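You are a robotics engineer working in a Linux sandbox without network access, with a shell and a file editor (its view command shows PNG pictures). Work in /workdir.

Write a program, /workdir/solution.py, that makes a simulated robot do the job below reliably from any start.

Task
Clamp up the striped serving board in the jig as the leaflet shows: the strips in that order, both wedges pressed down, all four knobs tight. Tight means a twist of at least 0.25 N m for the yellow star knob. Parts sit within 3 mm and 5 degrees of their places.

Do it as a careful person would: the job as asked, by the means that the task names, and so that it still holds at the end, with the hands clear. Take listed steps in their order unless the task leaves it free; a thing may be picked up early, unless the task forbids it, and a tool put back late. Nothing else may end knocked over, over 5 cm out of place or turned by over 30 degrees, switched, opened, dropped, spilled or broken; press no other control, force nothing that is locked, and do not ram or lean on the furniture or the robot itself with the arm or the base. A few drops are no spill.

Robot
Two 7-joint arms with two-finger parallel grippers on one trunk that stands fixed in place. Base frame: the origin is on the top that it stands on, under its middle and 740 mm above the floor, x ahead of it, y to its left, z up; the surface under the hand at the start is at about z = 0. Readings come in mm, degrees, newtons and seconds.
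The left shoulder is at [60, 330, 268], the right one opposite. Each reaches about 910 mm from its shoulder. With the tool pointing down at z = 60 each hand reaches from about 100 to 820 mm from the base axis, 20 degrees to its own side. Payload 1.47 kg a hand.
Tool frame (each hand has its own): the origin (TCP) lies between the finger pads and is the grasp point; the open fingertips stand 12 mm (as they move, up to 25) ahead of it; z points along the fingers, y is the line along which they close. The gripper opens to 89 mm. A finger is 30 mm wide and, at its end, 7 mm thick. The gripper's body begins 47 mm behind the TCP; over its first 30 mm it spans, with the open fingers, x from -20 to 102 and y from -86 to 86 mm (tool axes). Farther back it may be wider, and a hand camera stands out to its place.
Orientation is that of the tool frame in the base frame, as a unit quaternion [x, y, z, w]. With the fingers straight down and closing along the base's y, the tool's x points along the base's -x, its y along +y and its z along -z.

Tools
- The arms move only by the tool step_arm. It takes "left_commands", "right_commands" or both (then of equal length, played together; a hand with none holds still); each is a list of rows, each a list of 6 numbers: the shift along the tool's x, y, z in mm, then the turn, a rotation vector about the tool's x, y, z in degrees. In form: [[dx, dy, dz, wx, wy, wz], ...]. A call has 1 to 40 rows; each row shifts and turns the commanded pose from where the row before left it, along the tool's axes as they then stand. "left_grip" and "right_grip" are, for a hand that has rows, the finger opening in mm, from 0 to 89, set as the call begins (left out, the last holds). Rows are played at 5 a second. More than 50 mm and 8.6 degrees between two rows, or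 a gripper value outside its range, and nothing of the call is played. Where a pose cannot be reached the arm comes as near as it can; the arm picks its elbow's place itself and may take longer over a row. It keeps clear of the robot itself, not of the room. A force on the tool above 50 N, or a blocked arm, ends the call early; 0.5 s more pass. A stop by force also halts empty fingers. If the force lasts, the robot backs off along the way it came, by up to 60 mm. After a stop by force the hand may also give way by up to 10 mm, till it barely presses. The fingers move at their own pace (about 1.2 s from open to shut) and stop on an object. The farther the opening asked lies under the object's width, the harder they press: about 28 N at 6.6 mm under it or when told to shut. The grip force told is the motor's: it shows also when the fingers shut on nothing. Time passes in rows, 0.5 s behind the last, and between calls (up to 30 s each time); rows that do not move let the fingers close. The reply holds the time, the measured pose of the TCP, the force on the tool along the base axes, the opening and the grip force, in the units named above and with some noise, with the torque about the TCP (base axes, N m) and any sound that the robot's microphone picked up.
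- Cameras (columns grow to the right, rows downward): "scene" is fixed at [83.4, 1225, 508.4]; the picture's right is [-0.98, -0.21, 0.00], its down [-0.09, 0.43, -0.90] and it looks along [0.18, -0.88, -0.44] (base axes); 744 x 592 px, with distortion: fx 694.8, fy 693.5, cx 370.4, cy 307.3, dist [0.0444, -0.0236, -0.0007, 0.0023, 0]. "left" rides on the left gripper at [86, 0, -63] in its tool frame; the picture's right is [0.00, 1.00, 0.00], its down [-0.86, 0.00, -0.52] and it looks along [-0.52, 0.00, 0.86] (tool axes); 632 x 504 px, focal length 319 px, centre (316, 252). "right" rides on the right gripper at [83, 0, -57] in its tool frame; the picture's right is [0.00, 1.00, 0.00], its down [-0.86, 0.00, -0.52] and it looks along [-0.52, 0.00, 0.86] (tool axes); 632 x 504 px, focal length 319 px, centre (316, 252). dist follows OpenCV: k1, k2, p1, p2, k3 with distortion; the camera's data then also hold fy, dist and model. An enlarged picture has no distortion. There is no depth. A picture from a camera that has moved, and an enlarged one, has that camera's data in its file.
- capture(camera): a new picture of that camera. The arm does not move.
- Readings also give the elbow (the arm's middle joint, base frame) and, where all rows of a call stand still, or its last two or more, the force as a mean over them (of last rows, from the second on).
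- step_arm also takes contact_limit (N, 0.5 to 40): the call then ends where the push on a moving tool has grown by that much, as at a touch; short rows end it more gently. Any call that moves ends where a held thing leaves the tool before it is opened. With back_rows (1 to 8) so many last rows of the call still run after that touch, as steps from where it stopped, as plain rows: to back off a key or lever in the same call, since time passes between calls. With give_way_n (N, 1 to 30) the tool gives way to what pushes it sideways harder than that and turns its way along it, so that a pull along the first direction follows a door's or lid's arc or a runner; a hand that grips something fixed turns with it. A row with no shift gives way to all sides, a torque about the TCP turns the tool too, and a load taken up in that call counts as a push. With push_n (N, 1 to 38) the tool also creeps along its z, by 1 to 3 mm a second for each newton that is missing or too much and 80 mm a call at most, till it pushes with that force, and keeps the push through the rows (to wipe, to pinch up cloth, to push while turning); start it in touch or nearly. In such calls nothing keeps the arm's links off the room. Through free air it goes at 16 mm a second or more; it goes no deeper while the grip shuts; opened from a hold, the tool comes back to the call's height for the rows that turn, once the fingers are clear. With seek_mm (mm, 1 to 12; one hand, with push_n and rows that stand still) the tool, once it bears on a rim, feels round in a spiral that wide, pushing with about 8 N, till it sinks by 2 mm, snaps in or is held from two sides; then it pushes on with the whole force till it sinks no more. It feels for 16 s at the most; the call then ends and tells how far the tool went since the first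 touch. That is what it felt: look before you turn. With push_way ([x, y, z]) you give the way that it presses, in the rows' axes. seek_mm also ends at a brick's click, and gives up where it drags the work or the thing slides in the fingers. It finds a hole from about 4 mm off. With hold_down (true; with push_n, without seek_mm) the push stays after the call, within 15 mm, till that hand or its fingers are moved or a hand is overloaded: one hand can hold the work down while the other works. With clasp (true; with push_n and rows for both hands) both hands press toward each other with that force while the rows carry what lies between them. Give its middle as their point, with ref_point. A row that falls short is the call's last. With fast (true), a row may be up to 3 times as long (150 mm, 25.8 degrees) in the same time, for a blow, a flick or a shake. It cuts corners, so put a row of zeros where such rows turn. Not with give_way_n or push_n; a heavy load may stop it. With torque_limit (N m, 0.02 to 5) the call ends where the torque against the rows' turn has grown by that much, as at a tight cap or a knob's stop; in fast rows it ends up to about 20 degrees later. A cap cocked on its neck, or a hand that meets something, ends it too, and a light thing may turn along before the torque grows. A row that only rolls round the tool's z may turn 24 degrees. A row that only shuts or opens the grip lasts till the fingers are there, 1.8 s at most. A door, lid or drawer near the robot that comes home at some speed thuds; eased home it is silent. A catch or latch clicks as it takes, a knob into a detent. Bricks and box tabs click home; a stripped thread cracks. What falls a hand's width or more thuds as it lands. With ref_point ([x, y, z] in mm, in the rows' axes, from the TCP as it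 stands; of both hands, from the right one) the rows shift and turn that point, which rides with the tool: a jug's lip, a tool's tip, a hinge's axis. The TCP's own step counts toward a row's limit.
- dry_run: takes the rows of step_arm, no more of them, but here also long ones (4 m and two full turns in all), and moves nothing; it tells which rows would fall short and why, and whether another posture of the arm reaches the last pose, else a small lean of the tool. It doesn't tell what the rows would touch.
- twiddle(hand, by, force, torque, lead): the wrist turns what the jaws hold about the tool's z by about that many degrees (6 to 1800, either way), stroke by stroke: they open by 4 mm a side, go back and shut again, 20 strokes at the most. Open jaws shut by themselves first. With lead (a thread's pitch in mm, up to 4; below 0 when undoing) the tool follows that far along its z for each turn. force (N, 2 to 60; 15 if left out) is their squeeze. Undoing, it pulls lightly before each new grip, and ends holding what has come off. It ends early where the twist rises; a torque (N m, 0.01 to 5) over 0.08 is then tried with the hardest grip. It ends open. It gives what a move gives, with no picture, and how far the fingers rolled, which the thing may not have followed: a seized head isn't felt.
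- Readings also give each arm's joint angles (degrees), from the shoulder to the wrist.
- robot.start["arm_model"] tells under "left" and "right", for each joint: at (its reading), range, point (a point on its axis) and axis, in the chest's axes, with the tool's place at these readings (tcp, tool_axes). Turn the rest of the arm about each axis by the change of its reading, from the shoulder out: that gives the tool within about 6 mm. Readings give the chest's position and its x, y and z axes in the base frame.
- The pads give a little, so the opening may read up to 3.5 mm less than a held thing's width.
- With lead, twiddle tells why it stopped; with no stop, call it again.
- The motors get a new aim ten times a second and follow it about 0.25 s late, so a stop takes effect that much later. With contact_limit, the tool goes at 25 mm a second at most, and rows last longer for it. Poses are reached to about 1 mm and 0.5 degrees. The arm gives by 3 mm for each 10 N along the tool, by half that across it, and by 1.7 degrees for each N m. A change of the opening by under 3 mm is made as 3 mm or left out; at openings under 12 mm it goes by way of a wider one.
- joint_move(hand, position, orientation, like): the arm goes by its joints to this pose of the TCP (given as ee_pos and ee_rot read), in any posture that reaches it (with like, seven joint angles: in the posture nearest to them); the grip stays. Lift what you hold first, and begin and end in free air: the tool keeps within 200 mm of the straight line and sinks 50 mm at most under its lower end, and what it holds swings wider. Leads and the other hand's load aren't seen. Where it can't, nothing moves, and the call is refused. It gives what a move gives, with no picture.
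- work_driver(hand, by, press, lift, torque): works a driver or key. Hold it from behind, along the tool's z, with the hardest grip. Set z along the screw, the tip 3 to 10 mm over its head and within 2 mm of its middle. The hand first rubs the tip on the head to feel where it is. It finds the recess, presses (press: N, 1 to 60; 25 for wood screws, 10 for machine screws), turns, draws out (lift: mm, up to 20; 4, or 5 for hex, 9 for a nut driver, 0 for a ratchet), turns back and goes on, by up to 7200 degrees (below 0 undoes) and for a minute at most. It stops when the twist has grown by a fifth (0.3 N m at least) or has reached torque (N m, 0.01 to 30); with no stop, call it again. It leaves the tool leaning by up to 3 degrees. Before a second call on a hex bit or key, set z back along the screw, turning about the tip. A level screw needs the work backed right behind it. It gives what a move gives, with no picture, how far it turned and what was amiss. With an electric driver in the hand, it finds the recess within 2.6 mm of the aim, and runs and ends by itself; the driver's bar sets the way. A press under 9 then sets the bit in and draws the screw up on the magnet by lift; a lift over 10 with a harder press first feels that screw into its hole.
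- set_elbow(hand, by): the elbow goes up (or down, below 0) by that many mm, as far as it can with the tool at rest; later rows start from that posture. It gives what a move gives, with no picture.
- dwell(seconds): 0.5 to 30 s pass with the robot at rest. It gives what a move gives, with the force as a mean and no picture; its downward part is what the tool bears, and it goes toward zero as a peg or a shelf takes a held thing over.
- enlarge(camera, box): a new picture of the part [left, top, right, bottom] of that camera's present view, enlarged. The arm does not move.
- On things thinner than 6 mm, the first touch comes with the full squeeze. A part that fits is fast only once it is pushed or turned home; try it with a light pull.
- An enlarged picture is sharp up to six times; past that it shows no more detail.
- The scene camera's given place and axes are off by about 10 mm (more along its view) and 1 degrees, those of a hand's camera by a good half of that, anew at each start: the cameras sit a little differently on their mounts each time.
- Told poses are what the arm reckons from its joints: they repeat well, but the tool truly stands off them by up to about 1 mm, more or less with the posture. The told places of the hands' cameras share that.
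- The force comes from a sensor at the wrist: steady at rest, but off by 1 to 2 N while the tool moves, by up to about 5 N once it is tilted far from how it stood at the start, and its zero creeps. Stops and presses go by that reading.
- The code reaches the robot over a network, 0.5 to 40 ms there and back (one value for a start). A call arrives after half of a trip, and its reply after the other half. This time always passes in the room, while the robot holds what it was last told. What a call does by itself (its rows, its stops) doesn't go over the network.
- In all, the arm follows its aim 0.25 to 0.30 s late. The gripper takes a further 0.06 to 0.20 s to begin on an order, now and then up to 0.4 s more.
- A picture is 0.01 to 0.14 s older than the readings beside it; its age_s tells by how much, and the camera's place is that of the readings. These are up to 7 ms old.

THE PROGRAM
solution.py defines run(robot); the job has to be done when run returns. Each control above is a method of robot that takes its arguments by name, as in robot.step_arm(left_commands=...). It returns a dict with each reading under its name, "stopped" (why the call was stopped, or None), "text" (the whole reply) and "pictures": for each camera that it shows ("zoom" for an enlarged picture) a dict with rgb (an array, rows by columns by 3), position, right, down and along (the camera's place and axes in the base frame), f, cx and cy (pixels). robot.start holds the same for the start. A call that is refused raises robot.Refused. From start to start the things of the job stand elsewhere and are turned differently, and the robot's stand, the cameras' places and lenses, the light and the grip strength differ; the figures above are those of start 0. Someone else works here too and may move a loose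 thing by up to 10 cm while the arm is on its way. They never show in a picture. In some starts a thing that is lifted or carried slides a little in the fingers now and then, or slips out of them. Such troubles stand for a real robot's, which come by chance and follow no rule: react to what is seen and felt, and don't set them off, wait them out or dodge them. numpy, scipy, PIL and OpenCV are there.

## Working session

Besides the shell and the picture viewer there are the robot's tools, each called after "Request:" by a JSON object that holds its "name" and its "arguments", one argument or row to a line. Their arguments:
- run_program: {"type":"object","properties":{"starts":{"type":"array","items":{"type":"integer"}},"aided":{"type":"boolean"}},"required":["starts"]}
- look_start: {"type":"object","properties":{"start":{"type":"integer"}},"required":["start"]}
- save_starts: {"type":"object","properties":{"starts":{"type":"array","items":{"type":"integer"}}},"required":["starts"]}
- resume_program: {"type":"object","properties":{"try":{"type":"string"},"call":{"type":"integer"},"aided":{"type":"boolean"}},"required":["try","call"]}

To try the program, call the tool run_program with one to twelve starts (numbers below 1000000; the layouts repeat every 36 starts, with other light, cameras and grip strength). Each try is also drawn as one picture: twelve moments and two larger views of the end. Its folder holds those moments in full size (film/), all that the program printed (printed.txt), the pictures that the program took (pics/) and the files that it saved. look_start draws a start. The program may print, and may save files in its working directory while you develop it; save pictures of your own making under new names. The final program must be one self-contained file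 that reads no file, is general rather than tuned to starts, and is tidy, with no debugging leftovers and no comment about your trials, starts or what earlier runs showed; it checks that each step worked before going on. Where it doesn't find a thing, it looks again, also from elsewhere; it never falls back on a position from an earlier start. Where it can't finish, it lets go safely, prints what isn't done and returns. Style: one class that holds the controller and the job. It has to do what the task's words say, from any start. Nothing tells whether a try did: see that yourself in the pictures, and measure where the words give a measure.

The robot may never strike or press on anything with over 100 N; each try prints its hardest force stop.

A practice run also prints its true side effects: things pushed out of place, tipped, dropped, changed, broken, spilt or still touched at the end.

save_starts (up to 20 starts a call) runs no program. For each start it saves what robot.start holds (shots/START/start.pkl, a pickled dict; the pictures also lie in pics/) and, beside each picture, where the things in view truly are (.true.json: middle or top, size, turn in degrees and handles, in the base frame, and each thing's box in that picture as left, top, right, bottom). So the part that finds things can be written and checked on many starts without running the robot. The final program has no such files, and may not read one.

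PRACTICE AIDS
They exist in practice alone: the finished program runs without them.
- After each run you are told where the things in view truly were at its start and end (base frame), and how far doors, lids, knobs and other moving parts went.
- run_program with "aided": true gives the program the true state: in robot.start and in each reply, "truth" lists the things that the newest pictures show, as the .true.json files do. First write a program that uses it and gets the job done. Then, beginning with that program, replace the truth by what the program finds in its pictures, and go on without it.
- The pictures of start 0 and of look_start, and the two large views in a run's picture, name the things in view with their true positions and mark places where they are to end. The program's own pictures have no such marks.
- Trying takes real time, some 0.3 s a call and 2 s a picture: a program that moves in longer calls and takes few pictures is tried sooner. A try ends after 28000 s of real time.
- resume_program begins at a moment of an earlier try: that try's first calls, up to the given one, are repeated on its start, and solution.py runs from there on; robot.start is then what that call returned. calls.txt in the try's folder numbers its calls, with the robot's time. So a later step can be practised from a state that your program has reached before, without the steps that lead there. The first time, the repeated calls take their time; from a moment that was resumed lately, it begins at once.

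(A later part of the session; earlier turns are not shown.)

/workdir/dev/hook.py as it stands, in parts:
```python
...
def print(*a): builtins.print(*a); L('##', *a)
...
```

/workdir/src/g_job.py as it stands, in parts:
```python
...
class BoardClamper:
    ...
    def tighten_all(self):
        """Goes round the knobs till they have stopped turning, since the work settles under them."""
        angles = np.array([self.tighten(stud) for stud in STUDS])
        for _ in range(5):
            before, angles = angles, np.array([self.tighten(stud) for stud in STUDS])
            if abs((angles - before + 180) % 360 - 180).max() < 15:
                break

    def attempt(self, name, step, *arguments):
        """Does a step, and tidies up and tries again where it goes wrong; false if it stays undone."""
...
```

```bash
cd /workdir; sed -n 1,330p src/g_job.py
```

```text
# ---------------------------------------------------------------- the controller and the job

# Where to try next, in the jig's frame, when a part catches on its way in.
ALONG_RAILS = [(x, 0) for x in (3, -3, 6, -6, 9, -9)]
ROUND_GUIDE = [(0, -2), (0, 2), (1.5, 0), (-1.5, 0), (0, -4), (0, 4), (3, 0), (-3, 0), (0, -6), (0, 6)]
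ROUND_STUD = np.vstack([ring(2.5, (90, 270, 30, 210, 150, 330), 0),
                        ring(5.0, (90, 270, 45, 225, 135, 315, 0, 180), 0)])[:, :2]


class BoardClamper:
    """Works with one hand at a time, while the other one waits at its side."""

    def __init__(self, robot):
        self.robot, self.state = robot, dict(robot.start)
        chest = pose(np.transpose(self.state["chest axes"]), self.state["chest position"])
        self.arms = {}
        for hand in HANDS:
            model, picture = self.state["arm_model"][hand], self.state["pictures"][hand]
            axes = np.transpose([picture["right"], picture["down"], picture["along"]])
            self.arms[hand] = Record(
                at=np.array(model["at"]), range=np.array(model["range"]), zeros=np.zeros(7),
                point=moved(chest, model["point"]), axis=np.array(model["axis"]) @ chest[:3, :3].T,
                tool=chest @ pose(np.transpose(model["tool_axes"]), model["tcp"]),
                mount=inv(self.told(hand)) @ pose(axes, picture["position"]))
        self.room = leaflet_boxes(shift(545), 2400)  # wherever it may stand, till it is seen
        self.hand, self.loads, self.aim, self.setbacks = HANDS[0], {}, shift(), []
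        self.jig, self.loose, self.placed, self.knobs = None, [], [], {}

    # ------------------------------------------------------------ readings and plain moves

    @property
    def load(self):
        return self.loads.get(self.hand)

    def told(self, hand):
        return pose(Rotation.from_quat(self.state[hand + "_ee_rot"]).as_matrix(),
                    self.state[hand + "_ee_pos"])

    def tool(self, hand=None):
        hand = hand or self.hand
        arm = self.arms[hand]
        return self.told(hand) @ tool_error(arm, self.state[hand + "_joint angles"], arm.zeros)

    def reading(self, name):
        return np.array(self.state[f"{self.hand}_{name}"])

    def call(self, control, **arguments):
        """Runs a control and returns why it stopped, if it did."""
        try:
            reply = getattr(self.robot, control)(**arguments)
        except self.robot.Refused:
            return "refused"
        self.state.update(reply)
        if self.load and ("left the tool" in (reply.get("stopped") or "")
                          or self.reading("opening") < self.load.width - 4):
            del self.loads[self.hand]
            raise RuntimeError("the part slipped out of the fingers")
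        return reply.get("stopped") or ""

    def play(self, rows, **options):
        """Plays the rows; false if something stopped them."""
        return not any(self.call("step_arm", **{self.hand + "_commands": rows[first:first + 40]},
                                 **options) for first in range(0, len(rows), 40))

    def grip(self, opening):
        self.play([STILL], **{self.hand + "_grip": float(min(opening, 89))})

    def move(self, *frames, step=25, **options):
        return self.play(rows_along([self.tool(), *frames], step, 8) + [STILL], **options)

    def reach(self, *frames, exact=True):
        """Moves through free air to the last of the frames; where it can't, it backs off."""
        start = frames[-2] if len(frames) > 1 else self.tool()
        for _ in range(3):
            free = self.move(*frames)
            frames = frames[-1:]
            distance, angle = apart(self.tool(), frames[0])
            if not free or max(distance, 2 * angle) < (1.5 if exact else 6) or distance > 40:
                break
        if not free or distance > 6 or angle > 3:
            if apart(self.tool(), start)[0] < 150:
                self.move(start)
            raise RuntimeError("the arm fell short" if free else "the arm met something")

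    def rise(self, height):
        self.reach(raised(self.tool(), height), exact=False)

    def feel(self, target, force, slow, step=2):
        """Moves toward the target till it touches, slowly at the end; the distance left."""
        way = self.tool()[:3, 3] - target[:3, 3]
        if norm(way) < slow + 5 or self.move(shift(*way * slow / norm(way)) @ target,
                                             step=5, contact_limit=force):
            self.move(target, step=step, contact_limit=force)
        return (self.tool()[:3, 3] - target[:3, 3]) @ way / norm(way)

    # ------------------------------------------------------------ moving about the room

    def surroundings(self, hand, margin=0):
        """The room and the rest of the robot, as they stand while this hand works."""
        other = other_hand(hand)
        tool, joints = self.tool(other), self.state[other + "_joint angles"]
        if other == self.hand:
            tool = self.parking(other)
            joints = inverse(self.arms[other], tool)[0]
        return (self.room + stand_boxes([arm.point[0] for arm in self.arms.values()], margin)
                + arm_boxes(self.arms[other], joints, margin)
                + grown(carried(tool, hand_boxes(self.state[other + "_opening"])), margin))

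    def covers(self, but=None, hand=None, margin=0):
        """Everything above the table that a hand can meet or that can hide a part from it."""
        boxes = self.surroundings(hand or self.hand, margin)
        if self.jig is not None:
            boxes += carried(self.jig, JIG)
        for part in self.loose + self.placed:
            if part is not but:
                boxes += carried(part.frame, part.kind.boxes)
        for holder, load in self.loads.items():
            if holder != self.hand and load is not but:
                boxes += carried(self.tool(holder) @ load.held, load.kind.boxes)
        return boxes

    def obstacles(self, but=None, hand=None, ground=0, margin=SELF_MARGIN):
        """The covers and the table; a higher ground allows for things that lie there unseen."""
        return self.covers(but, hand, margin) + carried(shift(z=ground), [TABLE])

    def body(self):
        """The hand with its load, in the tool's frame."""
        load = carried(self.load.held, self.load.kind.boxes) if self.load else []
        return hand_boxes(self.reading("opening")) + load

    def route(self, goal, ways):
        """The nearest pair of exits from the hand and the goal with a clear way of the joints between."""
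        arm, body = self.arms[self.hand], self.body()
        close, obstacles = (self.obstacles(ground=30, margin=SELF_MARGIN - less) for less in (0, 10))
        ends = product(*([end for way in ways for end in exits(arm, frame, joints, body, close, way)]
                         for frame, joints in ((self.tool(), self.reading("joint angles")),
                                               (goal, inverse(arm, goal)[0][0]))))
        ends = sorted(ends, key=lambda pair: pair[0].length + pair[1].length)
        for margin in (20, 8):
            roomy = [pair for pair in ends if min(pair[0].room, pair[1].room) > margin - 10]
            for first, last in roomy[::1 + len(roomy) // 150]:
                postures = sweep(first.joints, last.joints)
                if (clearance(forward(arm, postures)[0], body, obstacles).min() > margin
                        and clearance(link_spots(arm, postures)[:, 4:], [cube(36)], obstacles).min() > 0):
                    return first, last
        return None

    def travel(self, goal, detour=True):
        """Goes up, across by the joints, and down; by way of the open middle if need be."""
        self.aim = goal
        distance, angle = apart(self.tool(), goal)
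        if norm((goal - self.tool())[:2, 3]) > 10 or angle > 10:
            ends = self.route(goal, UP) or self.route(goal, UP + OUTWARD)
            if not ends and not detour:
                raise RuntimeError("there is no way there")
            if not ends:
                side = np.sign(self.arms[self.hand].point[0][1])
                self.travel(shift(350, 80 * side, 330) @ downward(180), False)
                return self.travel(goal, False)
            if ends[0].length:
                self.reach(ends[0].frame, exact=False)
            self.swing(ends[1])
        if max(apart(self.tool(), goal)) > 1.5:
            self.reach(goal)

    def swing(self, end):
        """Goes by the joints in short hops, which keep to the way that was checked."""
        arm, joints = self.arms[self.hand], self.reading("joint angles")
        hops = np.linspace(joints, end.joints, int(abs(end.joints - joints)[:6].max() / 50) + 2)
        for first, last in zip(hops, hops[1:]):
            frames = forward(arm, sweep(first, last))[0]
            goal = end.frame if np.array_equal(last, hops[-1]) else frames[-1]
            told = goal @ inv(tool_error(arm, last, arm.zeros))
            stopped = self.call("joint_move", hand=self.hand, position=told[:3, 3].tolist(),
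                                orientation=Rotation.from_matrix(told[:3, :3]).as_quat().tolist(),
                                like=last.tolist())
            if stopped == "refused":
                way = [*frames[4:-1:4], goal]
                rows = rows_along([self.tool(), *way], 200, 45)
                if "fall short" in self.robot.dry_run(**{self.hand + "_commands": rows})["text"]:
                    raise RuntimeError("the robot is in its own way")
                self.reach(*way, exact=False)
            elif stopped:
                raise RuntimeError("the arm met something")

    def parking(self, hand):
        """Out to the side and a little back, where the shoulder's bulge is out of the way."""
        x, y, _ = self.arms[hand].point[0]
        return shift(x, y, 500) @ turn(z=115 * np.sign(y)) @ shift(370) @ downward()

    def use(self, hand):
        if hand != self.hand:
            self.travel(self.parking(self.hand))
            self.hand = hand

    def pose_costs(self, hand, frames, body, margin):
        """What it costs a hand to go to each of the frames; infinite if it can't be there."""
        obstacles = self.obstacles(hand=hand, ground=min(margin, 25), margin=max(SELF_MARGIN - margin, 10))
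        costs = np.where(clearance(frames, body, obstacles) > margin, 0.0, np.inf)
        free = np.isfinite(costs)
        if free.any():
            costs[free] += reach_costs(self.arms[hand], frames[free], obstacles)
        return costs + self.blame(hand, frames) + [
            np.dot(apart(self.tool(hand), frame), (1 / 500, 1 / 150)) for frame in frames]

    def blame(self, hand, frames):
        """Costs for those of the frames at or under which there has been trouble before."""
        counts = np.zeros(len(frames))
        for failed, aim in self.setbacks:
            alike = (frames[:, :3, :3] * aim[:3, :3]).sum((1, 2)) > 2.9
            near = norm((frames - aim)[:, :2, 3], axis=1) < 20
            counts += alike * near * (1 if failed == hand else 0.5)
        return 4 * counts ** 2

    def go_to_any(self, frames, opening, height):
        """Takes an empty hand to this height over the handiest of the frames, and returns that."""
        for hand, limit in ((self.hand, 5), (other_hand(self.hand), 9), (self.hand, 12)):
            costs = self.pose_costs(hand, raised(np.array(frames), height), hand_boxes(opening), 3)
            if costs.min() < limit:
                self.use(hand)
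                self.grip(opening)
                self.travel(raised(frames[costs.argmin()], height))
                return frames[costs.argmin()]
        raise RuntimeError("neither hand gets there")

    # ------------------------------------------------------------ looking

    def look(self):
        self.call("dwell", seconds=0.5)  # a picture is older than its readings, so the arm has to be at rest
        self.call("capture", camera=self.hand)
        picture = self.state["pictures"][self.hand]
        view = make_view(picture, self.tool(), self.arms[self.hand].mount, self.reading("opening"))
        view.hand, view.told, view.joints = self.hand, self.told(self.hand), self.reading("joint angles")
        return view

    def share_shown(self, hand, tool, points, planes):
        """The share of the points that the open hand's camera would show from this pose."""
        picture = self.robot.start["pictures"][hand]
        camera = tool @ self.arms[hand].mount
        local = moved(inv(camera), points)
        field = 0.92 * np.array([picture["cx"], picture["cy"]]) / picture["f"]
        body = self.body() if self.load else hand_boxes(89)
        fingers = box_planes(carried(tool, body[:7] + body[11:]))
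        return np.mean((abs(local[:, :2]) < field * local[:, 2:]).all(1)
                       & ~hidden(camera[:3, 3], points, np.vstack([fingers, planes])))

    def look_at(self, points, distance, but=None, unlike=(), stay=False, along=None):
        """A view of the points, from another side than the views given as unlike, or along a line.

        The other hand takes it if it sees much better, unless this one is to stay at work.
        """
        middle, options, loaded = points.mean(0), [], bool(self.load)
        for hand, toll in ((self.hand, 0), (other_hand(self.hand), 3)):
            if toll and (stay or loaded or any(cost < toll + 2 for cost, _, _ in options)):
                break
            frames, costs = outlooks(self.arms[hand].mount, middle, distance * np.array([1, 1.25, 1.6]))
            costs += self.pose_costs(hand, frames, self.body() if loaded else hand_boxes(89), 25)
            sides = unit((frames @ self.arms[hand].mount)[:, :3, 3] - middle)
            for view in unlike:
                costs += 5 * np.maximum(1 - norm(sides - unit(view.camera[:3, 3] - middle), axis=1) / 0.6, 0)
            if along is not None:
                costs += 12 * np.maximum(0.7 - abs(sides @ along), 0)
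            planes = box_planes(self.covers(but, hand))
            options += [(toll + costs[k] + 8 - 8 * self.share_shown(hand, frames[k], points, planes),
                         hand, frames[k]) for k in np.argsort(costs)[:40] if np.isfinite(costs[k])]
        for _, hand, frame in sorted(options, key=lambda option: option[0])[:4]:
            try:
                self.use(hand)
                self.travel(frame)
                if not loaded and self.reading("opening") < 85:
                    self.grip(89)
                return self.look()
            except RuntimeError as trouble:
                if loaded and not self.load:
                    raise
                print(f"Looking from elsewhere: {trouble}.")
        raise RuntimeError("there is nowhere to look from")

    def look_over(self, x, y, distance, **options):
        steps = np.array([-0.3, 0, 0.3]) * distance
        return self.look_at(grid(x + steps, y + steps, 65.0).reshape(-1, 3), distance, **options)

    def find_jig(self):
        """Looks over the table till the jig shows, and returns the views taken."""
        views = []
        for y in (100, -150, 400, -400):
            views.append(self.look_over(380, y * (1 if self.hand == "left" else -1), 440))
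            self.jig = outline_jig(views, (400, 0), (400, 700), 5)
            if self.jig is not None:
                return views
        raise RuntimeError("the jig isn't to be seen")

    def calibrate(self, views):
        """Finds how this hand's camera and joints sit, from the jig's screws in views that differ widely."""
        screws, hand, arm = moved(self.jig, SCREWS + (0, 0, 2)), self.hand, self.arms[self.hand]
        frames = np.concatenate([outlooks(arm.mount, screws.mean(0) + (0, aside, 0), (200, 290, 400))[0]
                                 for aside in (-130, 0, 130)])
        planes, costs = box_planes(self.covers()), self.pose_costs(hand, frames, hand_boxes(89), 40)
        frames = [frame for frame, cost in zip(frames, costs)
                  if cost < 4 and self.share_shown(hand, frame, screws, planes) > 0.6]
        for _ in range(min(len(frames), 9)):
            self.travel(max(frames, key=lambda frame: min(
                np.dot(apart(view.tool, frame), (1, 2)) for view in views)))
            views.append(self.look())
        for slack in (18, 8, 4):
            jig, agreed = fit_screws(views, self.jig, slack, arm=arm)
            self.jig = jig @ turn(z=0 if guides_side(views, jig) > 0 else 180)
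        if agreed < 20:
            raise RuntimeError("too few of the jig's screws were found")

    def track_jig(self, *views, guess=None):
        """Follows the jig, which is loose, by its screws; false if the views don't settle it."""
        jig, covers = self.jig if guess is None else guess, self.covers()
        covers = covers + carried(self.tool(), self.body()[11:]) if guess is None else []
        for slack in (6,) if guess is None else (14, 5):
            jig, agreed = fit_screws(views, jig, slack, covers)
        distance, angle = apart(self.jig, jig)
        if agreed < (2 if distance < 3 and angle < 1 else 4):
            return False
        for part in self.placed:
            part.frame = jig @ inv(self.jig) @ part.frame
        self.jig = jig
        return True

    def refind_jig(self):
        """Looks at the whole jig from farther and farther off till its place is settled."""
        views = []
        for distance in (280, 360, 440):
```

```bash
cd /workdir; python3 - <<'E'
p='src/g_job.py'; s=open(p).read()
old='''            if abs((angles - before + 180) % 360 - 180).max() < 15:
                break
'''
new='''            if abs((angles - before + 180) % 360 - 180).max() < 15:
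                return
        raise RuntimeError("the knobs keep turning")
'''
assert s.count(old)==1
open(p,'w').write(s.replace(old,new))
E
dev/build.sh final; cp solution.py dev/final_v2.py; diff dev/final_v1.py solution.py; python3 -m pyflakes solution.py 2>&1 | head; grep -n "truth\|open(\|pickle\|\.load(\|imwrite\|imread" solution.py; grep -n -i "trial\|run 0\|start [0-9]\|earlier run" solution.py; head -30 solution.py; python3 -c "import solution; print('ok')"
```

```text
742a743,749
> def pointer_angle(view, top):
>     """The angle about a frame on a knob's top at which the view has the knob's dark line."""
>     spots = moved(top, [ring(radius, range(360), 0) for radius in range(9, 15)])
>     shade = sample(view.rgb, project(view, spots))[..., 0].mean(0)
>     return (2 * shade - np.roll(shade, 12) - np.roll(shade, -12)).argmin()
> 
> 
1854a1862,1868
>     def knob_angle(self, stud):
>         """Lifts the hand off a knob and sees where its line points."""
>         self.rise(70)
>         seat, view = self.jig @ shift(*stud, BOARD + 29), self.look()
>         fit = best_fit([(KNOB, seat @ turn(z=yaw)) for yaw in (0, 24, 48)], [view], [])
>         return pointer_angle(view, raised(pose(seat[:3, :3], fit.frame[:3, 3]), 11))
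> 
1856c1870
<         """Twists a knob till it resists, and returns how its lobes are then turned."""
---
>         """Twists a knob till it resists, and returns its angle."""
1861,1864c1875
<                 self.rise(70)
<                 seat = self.jig @ shift(*stud, BOARD + 29)
<                 fit = best_fit([(KNOB, seat @ turn(z=yaw)) for yaw in (0, 24, 48)], [self.look()], [])
<                 return untwist(inv(seat) @ fit.frame)[5]
---
>                 return self.knob_angle(stud)
1870c1881
<         for _ in range(3):
---
>         for _ in range(5):
1872,1873c1883,1885
<             if abs((angles - before + 36) % 72 - 36).max() < 12:
<                 break
---
>             if abs((angles - before + 180) % 360 - 180).max() < 15:
>                 return
>         raise RuntimeError("the knobs keep turning")
python3.13: No module named pyflakes
"""Clamp up a striped serving board in its jig with two arms and their hand cameras.

Lengths are in mm, angles in degrees; a pose is a 4 x 4 matrix.
"""
from itertools import product
from types import SimpleNamespace as Record

import cv2
import numpy as np
from scipy.optimize import least_squares
from scipy.spatial import ConvexHull
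from scipy.spatial.transform import Rotation

HANDS = ("left", "right")
inv = np.linalg.inv
norm = np.linalg.norm


# ---------------------------------------------------------------- poses and boxes

def pose(rot, pos):
    rot = np.asarray(rot, float)
    out = np.zeros(rot.shape[:-2] + (4, 4))
    out[..., :3, :3], out[..., :3, 3], out[..., 3, 3] = rot, pos, 1
    return out


def shift(x=0.0, y=0.0, z=0.0):
    return pose(np.eye(3), (x, y, z))

ok
```

Request:
{"name": "run_program", "arguments": {
  "starts": [120,121,122,123,124,125,126,127,128,129,130,131],
  "aided": false
}}

```text
start 120: the program ran to its end; ended at 2006 s after 1119 calls; force stops 0; side effects: none; picture: runs/044_start120/film.png
truly, at the start (base frame, mm): clamping jig middle [387.0, 150.0, 40.0], turned -90.0 degrees; cherry strip middle [370.0, 460.0, 13.0], turned 0.0 degrees; narrow maple strip middle [448.0, -56.0, 13.0], turned 3.0 degrees; walnut strip middle [333.0, 336.0, 13.0], turned 4.0 degrees; wide maple strip middle [373.0, 526.0, 13.0], turned -7.0 degrees; walnut strip middle [404.0, 654.0, 13.0], turned 179.0 degrees; narrow maple strip middle [294.0, 384.0, 13.0], turned 177.0 degrees; cherry strip middle [365.0, -104.0, 13.0], turned 1.0 degrees; pressure bar middle [380.0, -164.0, 22.0], turned 7.0 degrees; wedge middle [186.0, -159.0, 7.0], turned -34.0 degrees; oak clamping bar middle [391.0, -224.0, 9.0], turned -92.0 degrees; wedge middle [153.0, -32.0, 7.0], turned 21.0 degrees; oak clamping bar middle [444.0, -364.0, 9.0], turned 46.0 degrees; yellow star knob middle [214.0, 162.0, 11.0], turned -98.0 degrees; yellow star knob middle [180.0, 241.0, 11.0], turned -96.0 degrees; yellow star knob middle [141.0, 87.0, 11.0], turned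 20.0 degrees
truly, at the end (base frame, mm): clamping jig middle [387.0, 150.0, 40.0], turned -90.0 degrees; cherry strip middle [352.0, 150.0, 41.0], turned -90.0 degrees; narrow maple strip middle [449.0, 152.0, 40.0], turned -90.0 degrees; walnut strip middle [387.0, 150.0, 41.0], turned -90.0 degrees; wide maple strip middle [410.0, 150.0, 41.0], turned 90.0 degrees; walnut strip middle [433.0, 151.0, 40.0], turned 90.0 degrees; narrow maple strip middle [371.0, 149.0, 41.0], turned 90.0 degrees; cherry strip middle [468.0, 150.0, 40.0], turned -90.0 degrees; pressure bar middle [330.0, 150.0, 50.0], turned 90.0 degrees; wedge middle [309.0, 101.0, 59.0], turned -90.0 degrees; oak clamping bar middle [387.0, 247.0, 62.0], turned 90.0 degrees; wedge middle [309.0, 200.0, 59.0], turned -90.0 degrees; oak clamping bar middle [387.0, 54.0, 62.0], turned -90.0 degrees; yellow star knob middle [279.0, 247.0, 82.0], turned 10.0 degrees; yellow star knob middle [279.0, 53.0, 82.0], turned -150.0 degrees; yellow star knob middle [495.0, 53.0, 82.0], turned 103.0 degrees
Laying strip 1: the cherry strip isn't where it was seen.

start 121: the program ran to its end; ended at 2172 s after 1182 calls; force stops 0; side effects: none; picture: runs/044_start121/film.png
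truly, at the start (base frame, mm): clamping jig middle [412.0, -157.0, 40.0], turned 176.0 degrees; cherry strip middle [370.0, 160.0, 13.0], turned 0.0 degrees; narrow maple strip middle [405.0, -335.0, 13.0], turned -5.0 degrees; walnut strip middle [133.0, 76.0, 13.0], turned -89.0 degrees; wide maple strip middle [251.0, 347.0, 13.0], turned 9.0 degrees; walnut strip middle [376.0, 283.0, 13.0], turned -3.0 degrees; narrow maple strip middle [378.0, 91.0, 13.0], turned -171.0 degrees; cherry strip middle [300.0, -399.0, 13.0], turned -1.0 degrees; pressure bar middle [515.0, -623.0, 22.0], turned 4.0 degrees; oak clamping bar middle [313.0, -459.0, 9.0], turned -83.0 degrees; oak clamping bar middle [370.0, -533.0, 9.0], turned -93.0 degrees; yellow star knob middle [395.0, 222.0, 11.0], turned 14.0 degrees; yellow star knob middle [198.0, 146.0, 11.0], turned -57.0 degrees; yellow star knob middle [194.0, 25.0, 11.0], turned 74.0 degrees; yellow star knob middle [189.0, -83.0, 11.0], turned 16.0 degrees; serving board leaflet middle [695.0, -153.0, 133.0], turned -90.0 degrees
truly, at the end (base frame, mm): clamping jig middle [411.0, -157.0, 40.0], turned 176.0 degrees; cherry strip middle [406.0, -238.0, 40.0], turned -4.0 degrees; narrow maple strip middle [413.0, -141.0, 40.0], turned 176.0 degrees; walnut strip middle [412.0, -157.0, 40.0], turned 176.0 degrees; wide maple strip middle [410.0, -180.0, 40.0], turned -4.0 degrees; walnut strip middle [409.0, -203.0, 40.0], turned 176.0 degrees; narrow maple strip middle [407.0, -219.0, 40.0], turned 176.0 degrees; cherry strip middle [414.0, -122.0, 40.0], turned -4.0 degrees; pressure bar middle [416.0, -100.0, 50.0], turned -4.0 degrees; wedge middle [468.0, -83.0, 59.0], turned 176.0 degrees; oak clamping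 bar middle [315.0, -150.0, 62.0], turned -4.0 degrees; wedge middle [367.0, -76.0, 59.0], turned 176.0 degrees; oak clamping bar middle [508.0, -163.0, 62.0], turned 176.0 degrees; yellow star knob middle [322.0, -42.0, 82.0], turned 147.0 degrees; yellow star knob middle [500.0, -272.0, 82.0], turned 26.0 degrees; yellow star knob middle [516.0, -56.0, 82.0], turned 128.0 degrees
Laying strip 1: the part slipped out of the fingers.
Laying strip 3: the part slipped out of the fingers.

start 122: the program ran to its end; ended at 2798 s after 1580 calls; force stops 0; side effects: none; picture: runs/044_start122/film.png
truly, at the start (base frame, mm): clamping jig middle [430.0, -75.0, 40.0], turned -179.0 degrees; cherry strip middle [383.0, 259.0, 13.0], turned 2.0 degrees; narrow maple strip middle [397.0, -240.0, 13.0], turned -3.0 degrees; walnut strip middle [358.0, 139.0, 13.0], turned 0.0 degrees; wide maple strip middle [347.0, 309.0, 13.0], turned 1.0 degrees; walnut strip middle [386.0, 386.0, 13.0], turned -168.0 degrees; narrow maple strip middle [492.0, 191.0, 13.0], turned 0.0 degrees; cherry strip middle [362.0, -306.0, 13.0], turned 1.0 degrees; pressure bar middle [412.0, -358.0, 22.0], turned 1.0 degrees; wedge middle [84.0, -156.0, 7.0], turned 63.0 degrees; oak clamping bar middle [375.0, -404.0, 9.0], turned -90.0 degrees; wedge middle [139.0, 54.0, 7.0], turned -150.0 degrees; oak clamping bar middle [398.0, -547.0, 9.0], turned -142.0 degrees; yellow star knob middle [210.0, -71.0, 11.0], turned 172.0 degrees; yellow star knob middle [205.0, 5.0, 11.0], turned -112.0 degrees; yellow star knob middle [102.0, -37.0, 11.0], turned 126.0 degrees
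truly, at the end (base frame, mm): clamping jig middle [431.0, -76.0, 40.0], turned -179.0 degrees; cherry strip middle [430.0, -41.0, 41.0], turned 1.0 degrees; narrow maple strip middle [432.0, -138.0, 40.0], turned 1.0 degrees; walnut strip middle [432.0, -122.0, 40.0], turned 1.0 degrees; wide maple strip middle [432.0, -99.0, 40.0], turned -179.0 degrees; walnut strip middle [431.0, -76.0, 41.0], turned -179.0 degrees; narrow maple strip middle [431.0, -60.0, 41.0], turned -179.0 degrees; cherry strip middle [431.0, -157.0, 40.0], turned 1.0 degrees; pressure bar middle [430.0, -19.0, 50.0], turned -179.0 degrees; wedge middle [481.0, 3.0, 59.0], turned -179.0 degrees; oak clamping bar middle [529.0, -75.0, 62.0], turned 0.0 degrees; wedge middle [381.0, 2.0, 59.0], turned -179.0 degrees; oak clamping bar middle [335.0, -76.0, 62.0], turned 0.0 degrees; yellow star knob middle [529.0, -183.0, 82.0], turned -64.0 degrees; yellow star knob middle [335.0, -185.0, 82.0], turned 128.0 degrees; yellow star knob middle [527.0, 33.0, 82.0], turned 88.0 degrees
Laying strip 2: the narrow maple strip isn't where it was seen.
Laying strip 6: no narrow maple strip is to be seen.
Laying strip 7: the part slipped out of the fingers.
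Laying an oak bar: the oak bar has moved along its length.
Laying an oak bar: the oak bar has moved along its length.
Laying an oak bar: the oak bar has moved along its length.
Laying an oak bar: the oak bar has moved along its length.
Laying an oak bar: the oak bar has moved along its length.

start 123: the program ran to its end; ended at 2064 s after 1129 calls; force stops 0; side effects: none; picture: runs/044_start123/film.png
truly, at the start (base frame, mm): clamping jig middle [387.0, -250.0, 40.0], turned -90.0 degrees; cherry strip middle [352.0, 55.0, 13.0], turned -3.0 degrees; narrow maple strip middle [446.0, -463.0, 13.0], turned -2.0 degrees; walnut strip middle [361.0, -60.0, 13.0], turned -6.0 degrees; wide maple strip middle [382.0, 125.0, 13.0], turned -3.0 degrees; walnut strip middle [465.0, 238.0, 13.0], turned -154.0 degrees; narrow maple strip middle [372.0, -12.0, 13.0], turned 1.0 degrees; cherry strip middle [358.0, -516.0, 13.0], turned 2.0 degrees; pressure bar middle [361.0, -570.0, 22.0], turned 1.0 degrees; oak clamping bar middle [429.0, -621.0, 9.0], turned -94.0 degrees; wedge middle [466.0, -766.0, 7.0], turned -92.0 degrees; oak clamping bar middle [370.0, -675.0, 9.0], turned -90.0 degrees; yellow star knob middle [144.0, -517.0, 11.0], turned 155.0 degrees; yellow star knob middle [197.0, -219.0, 11.0], turned -139.0 degrees; serving board leaflet middle [667.0, -149.0, 133.0], turned -79.0 degrees
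truly, at the end (base frame, mm): clamping jig middle [387.0, -250.0, 40.0], turned -90.0 degrees; cherry strip middle [468.0, -250.0, 40.0], turned 90.0 degrees; narrow maple strip middle [371.0, -250.0, 40.0], turned -90.0 degrees; walnut strip middle [433.0, -250.0, 40.0], turned 90.0 degrees; wide maple strip middle [410.0, -251.0, 40.0], turned -90.0 degrees; walnut strip middle [387.0, -250.0, 40.0], turned 90.0 degrees; narrow maple strip middle [449.0, -250.0, 40.0], turned 90.0 degrees; cherry strip middle [352.0, -250.0, 40.0], turned 90.0 degrees; pressure bar middle [330.0, -249.0, 50.0], turned 90.0 degrees; wedge middle [309.0, -300.0, 59.0], turned -90.0 degrees; oak clamping bar middle [386.0, -346.0, 62.0], turned -90.0 degrees; wedge middle [309.0, -200.0, 59.0], turned -90.0 degrees; oak clamping bar middle [389.0, -153.0, 62.0], turned 89.0 degrees; yellow star knob middle [495.0, -348.0, 82.0], turned 167.0 degrees; yellow star knob middle [496.0, -154.0, 82.0], turned 55.0 degrees; yellow star knob middle [279.0, -347.0, 82.0], turned -123.0 degrees
Laying strip 5: the part slipped out of the fingers.

start 124: the program ran to its end; ended at 2331 s after 1254 calls; force stops 0; side effects: none; picture: runs/044_start124/film.png
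truly, at the start (base frame, mm): clamping jig middle [387.0, 50.0, 40.0], turned -90.0 degrees; cherry strip middle [371.0, 322.0, 13.0], turned 6.0 degrees; narrow maple strip middle [485.0, -156.0, 13.0], turned 0.0 degrees; walnut strip middle [372.0, 258.0, 13.0], turned 0.0 degrees; wide maple strip middle [434.0, 434.0, 13.0], turned 0.0 degrees; walnut strip middle [524.0, 541.0, 13.0], turned 169.0 degrees; narrow maple strip middle [214.0, 228.0, 13.0], turned 86.0 degrees; cherry strip middle [346.0, -206.0, 13.0], turned 1.0 degrees; pressure bar middle [328.0, -265.0, 22.0], turned -174.0 degrees; wedge middle [598.0, -225.0, 30.0], turned 96.0 degrees; oak clamping bar middle [395.0, -331.0, 9.0], turned -89.0 degrees; wedge middle [169.0, -180.0, 7.0], turned 20.0 degrees; oak clamping bar middle [408.0, -428.0, 9.0], turned -95.0 degrees; yellow star knob middle [60.0, 204.0, 11.0], turned 34.0 degrees; yellow star knob middle [153.0, 80.0, 11.0], turned 123.0 degrees; yellow star knob middle [207.0, 20.0, 11.0], turned -174.0 degrees
truly, at the end (base frame, mm): clamping jig middle [387.0, 50.0, 40.0], turned -90.0 degrees; cherry strip middle [352.0, 50.0, 40.0], turned -90.0 degrees; narrow maple strip middle [449.0, 51.0, 40.0], turned 90.0 degrees; walnut strip middle [387.0, 50.0, 40.0], turned -90.0 degrees; wide maple strip middle [410.0, 49.0, 40.0], turned -90.0 degrees; walnut strip middle [433.0, 51.0, 40.0], turned -90.0 degrees; narrow maple strip middle [371.0, 50.0, 40.0], turned -90.0 degrees; cherry strip middle [468.0, 50.0, 40.0], turned -90.0 degrees; pressure bar middle [330.0, 50.0, 50.0], turned 90.0 degrees; wedge middle [309.0, 100.0, 59.0], turned -90.0 degrees; oak clamping bar middle [387.0, -46.0, 62.0], turned 90.0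 degrees; wedge middle [309.0, 0.0, 59.0], turned -90.0 degrees; oak clamping bar middle [388.0, 147.0, 62.0], turned 90.0 degrees; yellow star knob middle [495.0, -47.0, 82.0], turned -63.0 degrees; yellow star knob middle [279.0, 147.0, 82.0], turned -97.0 degrees; yellow star knob middle [495.0, 147.0, 82.0], turned -170.0 degrees
Laying the pressure bar: the part slipped out of the fingers.
Setting a wedge: the wedge isn't where it was seen.

start 125: the program ran to its end; ended at 2303 s after 1244 calls; force stops 0; side effects: none; picture: runs/044_start125/film.png
truly, at the start (base frame, mm): clamping jig middle [387.0, 50.0, 40.0], turned -90.0 degrees; cherry strip middle [435.0, 346.0, 13.0], turned -2.0 degrees; narrow maple strip middle [413.0, -129.0, 13.0], turned -1.0 degrees; walnut strip middle [425.0, 243.0, 13.0], turned -5.0 degrees; wide maple strip middle [368.0, 459.0, 13.0], turned 25.0 degrees; walnut strip middle [408.0, 562.0, 13.0], turned -178.0 degrees; narrow maple strip middle [388.0, 305.0, 13.0], turned 1.0 degrees; cherry strip middle [263.0, -199.0, 13.0], turned 0.0 degrees; pressure bar middle [395.0, -246.0, 22.0], turned 0.0 degrees; wedge middle [200.0, -277.0, 7.0], turned 136.0 degrees; oak clamping bar middle [378.0, -308.0, 9.0], turned -90.0 degrees; wedge middle [150.0, -83.0, 7.0], turned -27.0 degrees; oak clamping bar middle [296.0, -415.0, 9.0], turned 112.0 degrees; yellow star knob middle [189.0, 289.0, 11.0], turned -39.0 degrees; yellow star knob middle [72.0, 165.0, 11.0], turned 120.0 degrees; yellow star knob middle [116.0, 22.0, 11.0], turned -78.0 degrees
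truly, at the end (base frame, mm): clamping jig middle [387.0, 50.0, 40.0], turned -90.0 degrees; cherry strip middle [352.0, 50.0, 41.0], turned 90.0 degrees; narrow maple strip middle [371.0, 50.0, 41.0], turned 90.0 degrees; walnut strip middle [433.0, 50.0, 40.0], turned -90.0 degrees; wide maple strip middle [410.0, 49.0, 41.0], turned -90.0 degrees; walnut strip middle [387.0, 50.0, 41.0], turned 90.0 degrees; narrow maple strip middle [449.0, 49.0, 40.0], turned -90.0 degrees; cherry strip middle [468.0, 49.0, 40.0], turned 90.0 degrees; pressure bar middle [330.0, 50.0, 50.0], turned -90.0 degrees; wedge middle [309.0, 100.0, 59.0], turned -90.0 degrees; oak clamping bar middle [388.0, 148.0, 62.0], turned 89.0 degrees; wedge middle [309.0, 0.0, 59.0], turned -90.0 degrees; oak clamping bar middle [387.0, -47.0, 62.0], turned -91.0 degrees; yellow star knob middle [278.0, -46.0, 82.0], turned -166.0 degrees; yellow star knob middle [280.0, 148.0, 82.0], turned 150.0 degrees; yellow star knob middle [496.0, 146.0, 82.0], turned 107.0 degrees

start 126: the program ran to its end; ended at 2291 s after 1239 calls; force stops 0; side effects: none; picture: runs/044_start126/film.png
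truly, at the start (base frame, mm): clamping jig middle [387.0, -50.0, 40.0], turned -90.0 degrees; cherry strip middle [341.0, 246.0, 13.0], turned 6.0 degrees; narrow maple strip middle [375.0, -225.0, 13.0], turned -1.0 degrees; walnut strip middle [348.0, 142.0, 13.0], turned -3.0 degrees; wide maple strip middle [283.0, 312.0, 13.0], turned -2.0 degrees; walnut strip middle [329.0, 413.0, 13.0], turned 174.0 degrees; narrow maple strip middle [370.0, 182.0, 13.0], turned 179.0 degrees; cherry strip middle [390.0, -302.0, 13.0], turned 0.0 degrees; pressure bar middle [365.0, -359.0, 22.0], turned 3.0 degrees; wedge middle [25.0, -125.0, 7.0], turned 38.0 degrees; oak clamping bar middle [331.0, -568.0, 9.0], turned -85.0 degrees; wedge middle [118.0, 34.0, 7.0], turned -22.0 degrees; oak clamping bar middle [228.0, -427.0, 9.0], turned 91.0 degrees; yellow star knob middle [194.0, 41.0, 11.0], turned -40.0 degrees; yellow star knob middle [187.0, -364.0, 11.0], turned 53.0 degrees; yellow star knob middle [152.0, -79.0, 11.0], turned -2.0 degrees
truly, at the end (base frame, mm): clamping jig middle [388.0, -49.0, 40.0], turned -90.0 degrees; cherry strip middle [468.0, -49.0, 40.0], turned -90.0 degrees; narrow maple strip middle [372.0, -51.0, 40.0], turned 90.0 degrees; walnut strip middle [434.0, -49.0, 40.0], turned -90.0 degrees; wide maple strip middle [411.0, -49.0, 40.0], turned -90.0 degrees; walnut strip middle [388.0, -50.0, 40.0], turned 90.0 degrees; narrow maple strip middle [449.0, -49.0, 40.0], turned -90.0 degrees; cherry strip middle [353.0, -50.0, 40.0], turned 90.0 degrees; pressure bar middle [331.0, -48.0, 50.0], turned 90.0 degrees; wedge middle [309.0, -100.0, 59.0], turned -90.0 degrees; oak clamping bar middle [387.0, 48.0, 62.0], turned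 90.0 degrees; wedge middle [309.0, 1.0, 59.0], turned -90.0 degrees; oak clamping bar middle [389.0, -146.0, 62.0], turned 91.0 degrees; yellow star knob middle [279.0, 47.0, 82.0], turned -5.0 degrees; yellow star knob middle [496.0, -146.0, 82.0], turned -167.0 degrees; yellow star knob middle [280.0, -147.0, 82.0], turned -87.0 degrees

start 127: the program ran to its end; ended at 1784 s after 1142 calls; force stops 0; side effects: none; picture: runs/044_start127/film.png
truly, at the start (base frame, mm): clamping jig middle [387.0, 50.0, 40.0], turned -90.0 degrees; cherry strip middle [370.0, 350.0, 13.0], turned -4.0 degrees; narrow maple strip middle [317.0, -152.0, 13.0], turned -1.0 degrees; walnut strip middle [349.0, 230.0, 13.0], turned 0.0 degrees; wide maple strip middle [309.0, 409.0, 13.0], turned 0.0 degrees; walnut strip middle [480.0, 517.0, 13.0], turned -6.0 degrees; narrow maple strip middle [356.0, 296.0, 13.0], turned -3.0 degrees; cherry strip middle [358.0, -199.0, 13.0], turned 2.0 degrees; pressure bar middle [441.0, -262.0, 22.0], turned 3.0 degrees; wedge middle [146.0, -263.0, 7.0], turned 107.0 degrees; oak clamping bar middle [317.0, -484.0, 9.0], turned -83.0 degrees; wedge middle [140.0, 192.0, 7.0], turned -100.0 degrees; oak clamping bar middle [507.0, -354.0, 9.0], turned -109.0 degrees; yellow star knob middle [189.0, 311.0, 11.0], turned -131.0 degrees; yellow star knob middle [203.0, 78.0, 11.0], turned -105.0 degrees; yellow star knob middle [120.0, 137.0, 11.0], turned 16.0 degrees
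truly, at the end (base frame, mm): clamping jig middle [387.0, 50.0, 40.0], turned -90.0 degrees; cherry strip middle [468.0, 50.0, 41.0], turned 90.0 degrees; narrow maple strip middle [371.0, 51.0, 41.0], turned 90.0 degrees; walnut strip middle [387.0, 50.0, 41.0], turned 90.0 degrees; wide maple strip middle [410.0, 50.0, 41.0], turned -90.0 degrees; walnut strip middle [433.0, 50.0, 41.0], turned 90.0 degrees; narrow maple strip middle [449.0, 50.0, 41.0], turned 90.0 degrees; cherry strip middle [358.0, -199.0, 13.0], turned 2.0 degrees; pressure bar middle [441.0, -262.0, 22.0], turned 3.0 degrees; wedge middle [146.0, -263.0, 7.0], turned 107.0 degrees; oak clamping bar middle [317.0, -484.0, 9.0], turned -83.0 degrees; wedge middle [140.0, 192.0, 7.0], turned -100.0 degrees; oak clamping bar middle [507.0, -354.0, 9.0], turned -109.0 degrees; yellow star knob middle [189.0, 311.0, 11.0], turned -131.0 degrees; yellow star knob middle [203.0, 78.0, 11.0], turned -105.0 degrees; yellow star knob middle [120.0, 137.0, 11.0], turned 16.0 degrees
Laying strip 1: the cherry strip isn't where it was seen.
Laying strip 7: no cherry strip is to be seen.
Laying strip 7: no cherry strip is to be seen.
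Laying strip 7: no cherry strip is to be seen.
Laying strip 7: no cherry strip is to be seen.
Laying strip 7: no cherry strip is to be seen.
Laying strip 7: no cherry strip is to be seen.
Laying strip 7: no cherry strip is to be seen.
Laying strip 7: no cherry strip is to be seen.
Laying strip 7: no cherry strip is to be seen.
Laying strip 7: no cherry strip is to be seen.
Not done: laying strip 7; laying the pressure bar; setting a wedge; setting a wedge; pressing a wedge; pressing a wedge; laying an oak bar; laying an oak bar; starting a knob; running a knob down; starting a knob; running a knob down; running a knob down; starting a knob; running a knob down; starting a knob; running a knob down; running a knob down; pressing a wedge again; pressing a wedge again; tightening the knobs

start 128: the program ran to its end; ended at 679 s after 433 calls; force stops 0; side effects: none; picture: runs/044_start128/film.png
truly, at the start (base frame, mm): clamping jig middle [429.0, 248.0, 40.0], turned -8.0 degrees; cherry strip middle [405.0, 624.0, 13.0], turned -179.0 degrees; narrow maple strip middle [451.0, 71.0, 13.0], turned 4.0 degrees; walnut strip middle [379.0, 456.0, 13.0], turned 4.0 degrees; wide maple strip middle [429.0, 779.0, 13.0], turned -176.0 degrees; walnut strip middle [262.0, 685.0, 13.0], turned 8.0 degrees; narrow maple strip middle [427.0, 552.0, 13.0], turned -6.0 degrees; cherry strip middle [351.0, -12.0, 13.0], turned 2.0 degrees; pressure bar middle [418.0, -63.0, 22.0], turned 1.0 degrees; wedge middle [166.0, -2.0, 7.0], turned 126.0 degrees; oak clamping bar middle [312.0, -125.0, 9.0], turned -95.0 degrees; wedge middle [205.0, 363.0, 7.0], turned -123.0 degrees; oak clamping bar middle [268.0, -225.0, 9.0], turned 79.0 degrees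; yellow star knob middle [178.0, 440.0, 11.0], turned 57.0 degrees; yellow star knob middle [126.0, 521.0, 11.0], turned 61.0 degrees; yellow star knob middle [191.0, 284.0, 11.0], turned -175.0 degrees
truly, at the end (base frame, mm): clamping jig middle [428.0, 246.0, 40.0], turned -8.0 degrees; cherry strip middle [405.0, 624.0, 13.0], turned -179.0 degrees; narrow maple strip middle [451.0, 71.0, 13.0], turned 4.0 degrees; walnut strip middle [379.0, 456.0, 13.0], turned 4.0 degrees; wide maple strip middle [429.0, 779.0, 13.0], turned -176.0 degrees; walnut strip middle [262.0, 685.0, 13.0], turned 8.0 degrees; narrow maple strip middle [427.0, 552.0, 13.0], turned -6.0 degrees; cherry strip middle [418.0, 180.0, 41.0], turned 172.0 degrees; pressure bar middle [418.0, -63.0, 22.0], turned 1.0 degrees; wedge middle [166.0, -2.0, 7.0], turned 126.0 degrees; oak clamping bar middle [312.0, -125.0, 9.0], turned -95.0 degrees; wedge middle [205.0, 363.0, 7.0], turned -123.0 degrees; oak clamping bar middle [268.0, -225.0, 9.0], turned 79.0 degrees; yellow star knob middle [178.0, 440.0, 11.0], turned 57.0 degrees; yellow star knob middle [191.0, 284.0, 11.0], turned -175.0 degrees; yellow star knob middle [138.0, 202.0, 11.0], turned -6.0 degrees
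Laying strip 1: the cherry strip isn't in its place.
Laying strip 1: the cherry strip isn't in its place.
Laying strip 1: the cherry strip isn't in its place.
Laying strip 1: the cherry strip isn't in its place.
Laying strip 1: the cherry strip isn't in its place.
Laying strip 1: the cherry strip isn't in its place.
Laying strip 1: the cherry strip isn't in its place.
Laying strip 1: the cherry strip isn't in its place.
Laying strip 1: the cherry strip isn't in its place.
Laying strip 1: the fingers met something.
Not done: laying strip 1; laying strip 2; laying strip 3; laying strip 4; laying strip 5; laying strip 6; laying strip 7; laying the pressure bar; setting a wedge; setting a wedge; pressing a wedge; pressing a wedge; laying an oak bar; laying an oak bar; starting a knob; running a knob down; starting a knob; running a knob down; running a knob down; starting a knob; running a knob down; starting a knob; running a knob down; running a knob down; pressing a wedge again; pressing a wedge again; tightening the knobs

start 129: the program ran to its end; ended at 3208 s after 1476 calls; force stops 0; side effects: none; picture: runs/044_start129/film.png
truly, at the start (base frame, mm): clamping jig middle [387.0, 250.0, 40.0], turned -90.0 degrees; cherry strip middle [393.0, 513.0, 13.0], turned 4.0 degrees; narrow maple strip middle [370.0, 40.0, 13.0], turned 0.0 degrees; walnut strip middle [374.0, 445.0, 13.0], turned 6.0 degrees; wide maple strip middle [403.0, 605.0, 13.0], turned 2.0 degrees; walnut strip middle [460.0, 734.0, 13.0], turned -40.0 degrees; narrow maple strip middle [151.0, 506.0, 13.0], turned 105.0 degrees; cherry strip middle [377.0, -9.0, 13.0], turned 3.0 degrees; pressure bar middle [370.0, -60.0, 22.0], turned 0.0 degrees; wedge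 middle [410.0, 72.0, 7.0], turned -95.0 degrees; oak clamping bar middle [382.0, -101.0, 9.0], turned -90.0 degrees; wedge middle [144.0, 256.0, 7.0], turned 2.0 degrees; oak clamping bar middle [408.0, -276.0, 9.0], turned -134.0 degrees; yellow star knob middle [215.0, 244.0, 11.0], turned 116.0 degrees; yellow star knob middle [206.0, 15.0, 11.0], turned 111.0 degrees; yellow star knob middle [93.0, 148.0, 11.0], turned 52.0 degrees
truly, at the end (base frame, mm): clamping jig middle [387.0, 250.0, 40.0], turned -90.0 degrees; cherry strip middle [352.0, 249.0, 41.0], turned -90.0 degrees; narrow maple strip middle [449.0, 250.0, 40.0], turned 90.0 degrees; walnut strip middle [387.0, 249.0, 40.0], turned -90.0 degrees; wide maple strip middle [410.0, 250.0, 40.0], turned -90.0 degrees; walnut strip middle [433.0, 250.0, 40.0], turned -90.0 degrees; narrow maple strip middle [371.0, 250.0, 40.0], turned -90.0 degrees; cherry strip middle [468.0, 251.0, 40.0], turned -90.0 degrees; pressure bar middle [330.0, 249.0, 50.0], turned 90.0 degrees; wedge middle [309.0, 200.0, 59.0], turned -90.0 degrees; oak clamping bar middle [386.0, 347.0, 62.0], turned -90.0 degrees; wedge middle [308.0, 300.0, 59.0], turned -90.0 degrees; oak clamping bar middle [388.0, 154.0, 62.0], turned 90.0 degrees; yellow star knob middle [279.0, 152.0, 82.0], turned -143.0 degrees; yellow star knob middle [495.0, 153.0, 82.0], turned 123.0 degrees; yellow star knob middle [278.0, 346.0, 82.0], turned -179.0 degrees
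Tightening the knobs: the knob doesn't get tight.
Tightening the knobs: the knob doesn't get tight.
Tightening the knobs: the knob doesn't get tight.

start 130: the program ran to its end; ended at 2802 s after 1513 calls; force stops 0; side effects: none; picture: runs/044_start130/film.png
truly, at the start (base frame, mm): clamping jig middle [387.0, 50.0, 40.0], turned -90.0 degrees; cherry strip middle [388.0, 349.0, 13.0], turned -4.0 degrees; narrow maple strip middle [417.0, -166.0, 13.0], turned -2.0 degrees; walnut strip middle [365.0, 263.0, 13.0], turned 0.0 degrees; wide maple strip middle [252.0, 442.0, 13.0], turned -8.0 degrees; walnut strip middle [428.0, 551.0, 13.0], turned 24.0 degrees; narrow maple strip middle [370.0, 305.0, 13.0], turned 0.0 degrees; cherry strip middle [370.0, -210.0, 13.0], turned 0.0 degrees; pressure bar middle [478.0, -262.0, 22.0], turned 6.0 degrees; wedge middle [190.0, 98.0, 7.0], turned -169.0 degrees; oak clamping bar middle [374.0, -333.0, 9.0], turned -98.0 degrees; wedge middle [114.0, -109.0, 7.0], turned -49.0 degrees; oak clamping bar middle [370.0, -476.0, 9.0], turned 101.0 degrees; yellow star knob middle [109.0, 155.0, 11.0], turned 91.0 degrees; yellow star knob middle [193.0, 339.0, 11.0], turned 121.0 degrees; yellow star knob middle [205.0, -170.0, 11.0], turned 52.0 degrees
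truly, at the end (base frame, mm): clamping jig middle [389.0, 51.0, 40.0], turned -90.0 degrees; cherry strip middle [354.0, 51.0, 41.0], turned 90.0 degrees; narrow maple strip middle [451.0, 52.0, 40.0], turned -90.0 degrees; walnut strip middle [435.0, 51.0, 40.0], turned 90.0 degrees; wide maple strip middle [412.0, 51.0, 40.0], turned -90.0 degrees; walnut strip middle [389.0, 51.0, 40.0], turned -90.0 degrees; narrow maple strip middle [373.0, 52.0, 41.0], turned 90.0 degrees; cherry strip middle [470.0, 52.0, 40.0], turned -90.0 degrees; pressure bar middle [332.0, 52.0, 50.0], turned -90.0 degrees; wedge middle [311.0, 1.0, 59.0], turned -90.0 degrees; oak clamping bar middle [388.0, -45.0, 62.0], turned 90.0 degrees; wedge middle [311.0, 102.0, 59.0], turned -90.0 degrees; oak clamping bar middle [389.0, 149.0, 62.0], turned -90.0 degrees; yellow star knob middle [281.0, 148.0, 82.0], turned -110.0 degrees; yellow star knob middle [497.0, -46.0, 82.0], turned 174.0 degrees; yellow star knob middle [497.0, 148.0, 82.0], turned -113.0 degrees
Laying strip 5: the part slipped out of the fingers.

start 131: the program ran to its end; ended at 2336 s after 1241 calls; force stops 0; side effects: none; picture: runs/044_start131/film.png
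truly, at the start (base frame, mm): clamping jig middle [448.0, 11.0, 40.0], turned 0.0 degrees; cherry strip middle [418.0, 351.0, 13.0], turned 3.0 degrees; narrow maple strip middle [391.0, -156.0, 13.0], turned -4.0 degrees; walnut strip middle [403.0, 188.0, 13.0], turned -5.0 degrees; wide maple strip middle [341.0, 429.0, 13.0], turned -6.0 degrees; walnut strip middle [436.0, 550.0, 13.0], turned -172.0 degrees; narrow maple strip middle [455.0, 247.0, 13.0], turned 2.0 degrees; cherry strip middle [372.0, -207.0, 13.0], turned -4.0 degrees; pressure bar middle [351.0, -255.0, 22.0], turned 1.0 degrees; wedge middle [112.0, 26.0, 7.0], turned -93.0 degrees; oak clamping bar middle [361.0, -316.0, 9.0], turned -93.0 degrees; wedge middle [135.0, 115.0, 7.0], turned -90.0 degrees; oak clamping bar middle [387.0, -426.0, 9.0], turned -106.0 degrees; yellow star knob middle [106.0, 210.0, 11.0], turned 157.0 degrees; yellow star knob middle [224.0, 190.0, 11.0], turned -26.0 degrees; yellow star knob middle [230.0, 43.0, 11.0], turned -29.0 degrees
truly, at the end (base frame, mm): clamping jig middle [449.0, 11.0, 40.0], turned 0.0 degrees; cherry strip middle [448.0, -24.0, 41.0], turned -180.0 degrees; narrow maple strip middle [449.0, 73.0, 40.0], turned 0.0 degrees; walnut strip middle [448.0, 57.0, 40.0], turned -180.0 degrees; wide maple strip middle [449.0, 34.0, 40.0], turned -180.0 degrees; walnut strip middle [449.0, 11.0, 40.0], turned 0.0 degrees; narrow maple strip middle [448.0, -5.0, 41.0], turned -180.0 degrees; cherry strip middle [449.0, 92.0, 40.0], turned 0.0 degrees; pressure bar middle [449.0, -46.0, 50.0], turned 0.0 degrees; wedge middle [499.0, -67.0, 59.0], turned 0.0 degrees; oak clamping bar middle [545.0, 12.0, 62.0], turned 0.0 degrees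; wedge middle [399.0, -67.0, 59.0], turned 0.0 degrees; oak clamping bar middle [352.0, 12.0, 62.0], turned 0.0 degrees; yellow star knob middle [545.0, 119.0, 82.0], turned 66.0 degrees; yellow star knob middle [352.0, -97.0, 82.0], turned -40.0 degrees; yellow star knob middle [351.0, 119.0, 82.0], turned 55.0 degrees
Laying strip 7: the cherry strip isn't where it was seen.
```

```bash
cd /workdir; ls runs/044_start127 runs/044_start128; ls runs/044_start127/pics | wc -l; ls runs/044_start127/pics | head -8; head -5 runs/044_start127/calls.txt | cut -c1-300
```

```text
runs/044_start127:
calls.txt
film
film.png
pics
printed.txt
solution.py

runs/044_start128:
calls.txt
film
film.png
pics
printed.txt
solution.py
466
000_left.json
000_left.png
000_right.json
000_right.png
000_scene.json
000_scene.png
020_left.json
020_left.png
1 1.2 s step_arm
2 2.9 s step_arm
3 4.6 s joint_move
4 6.9 s joint_move
5 8.6 s joint_move
```

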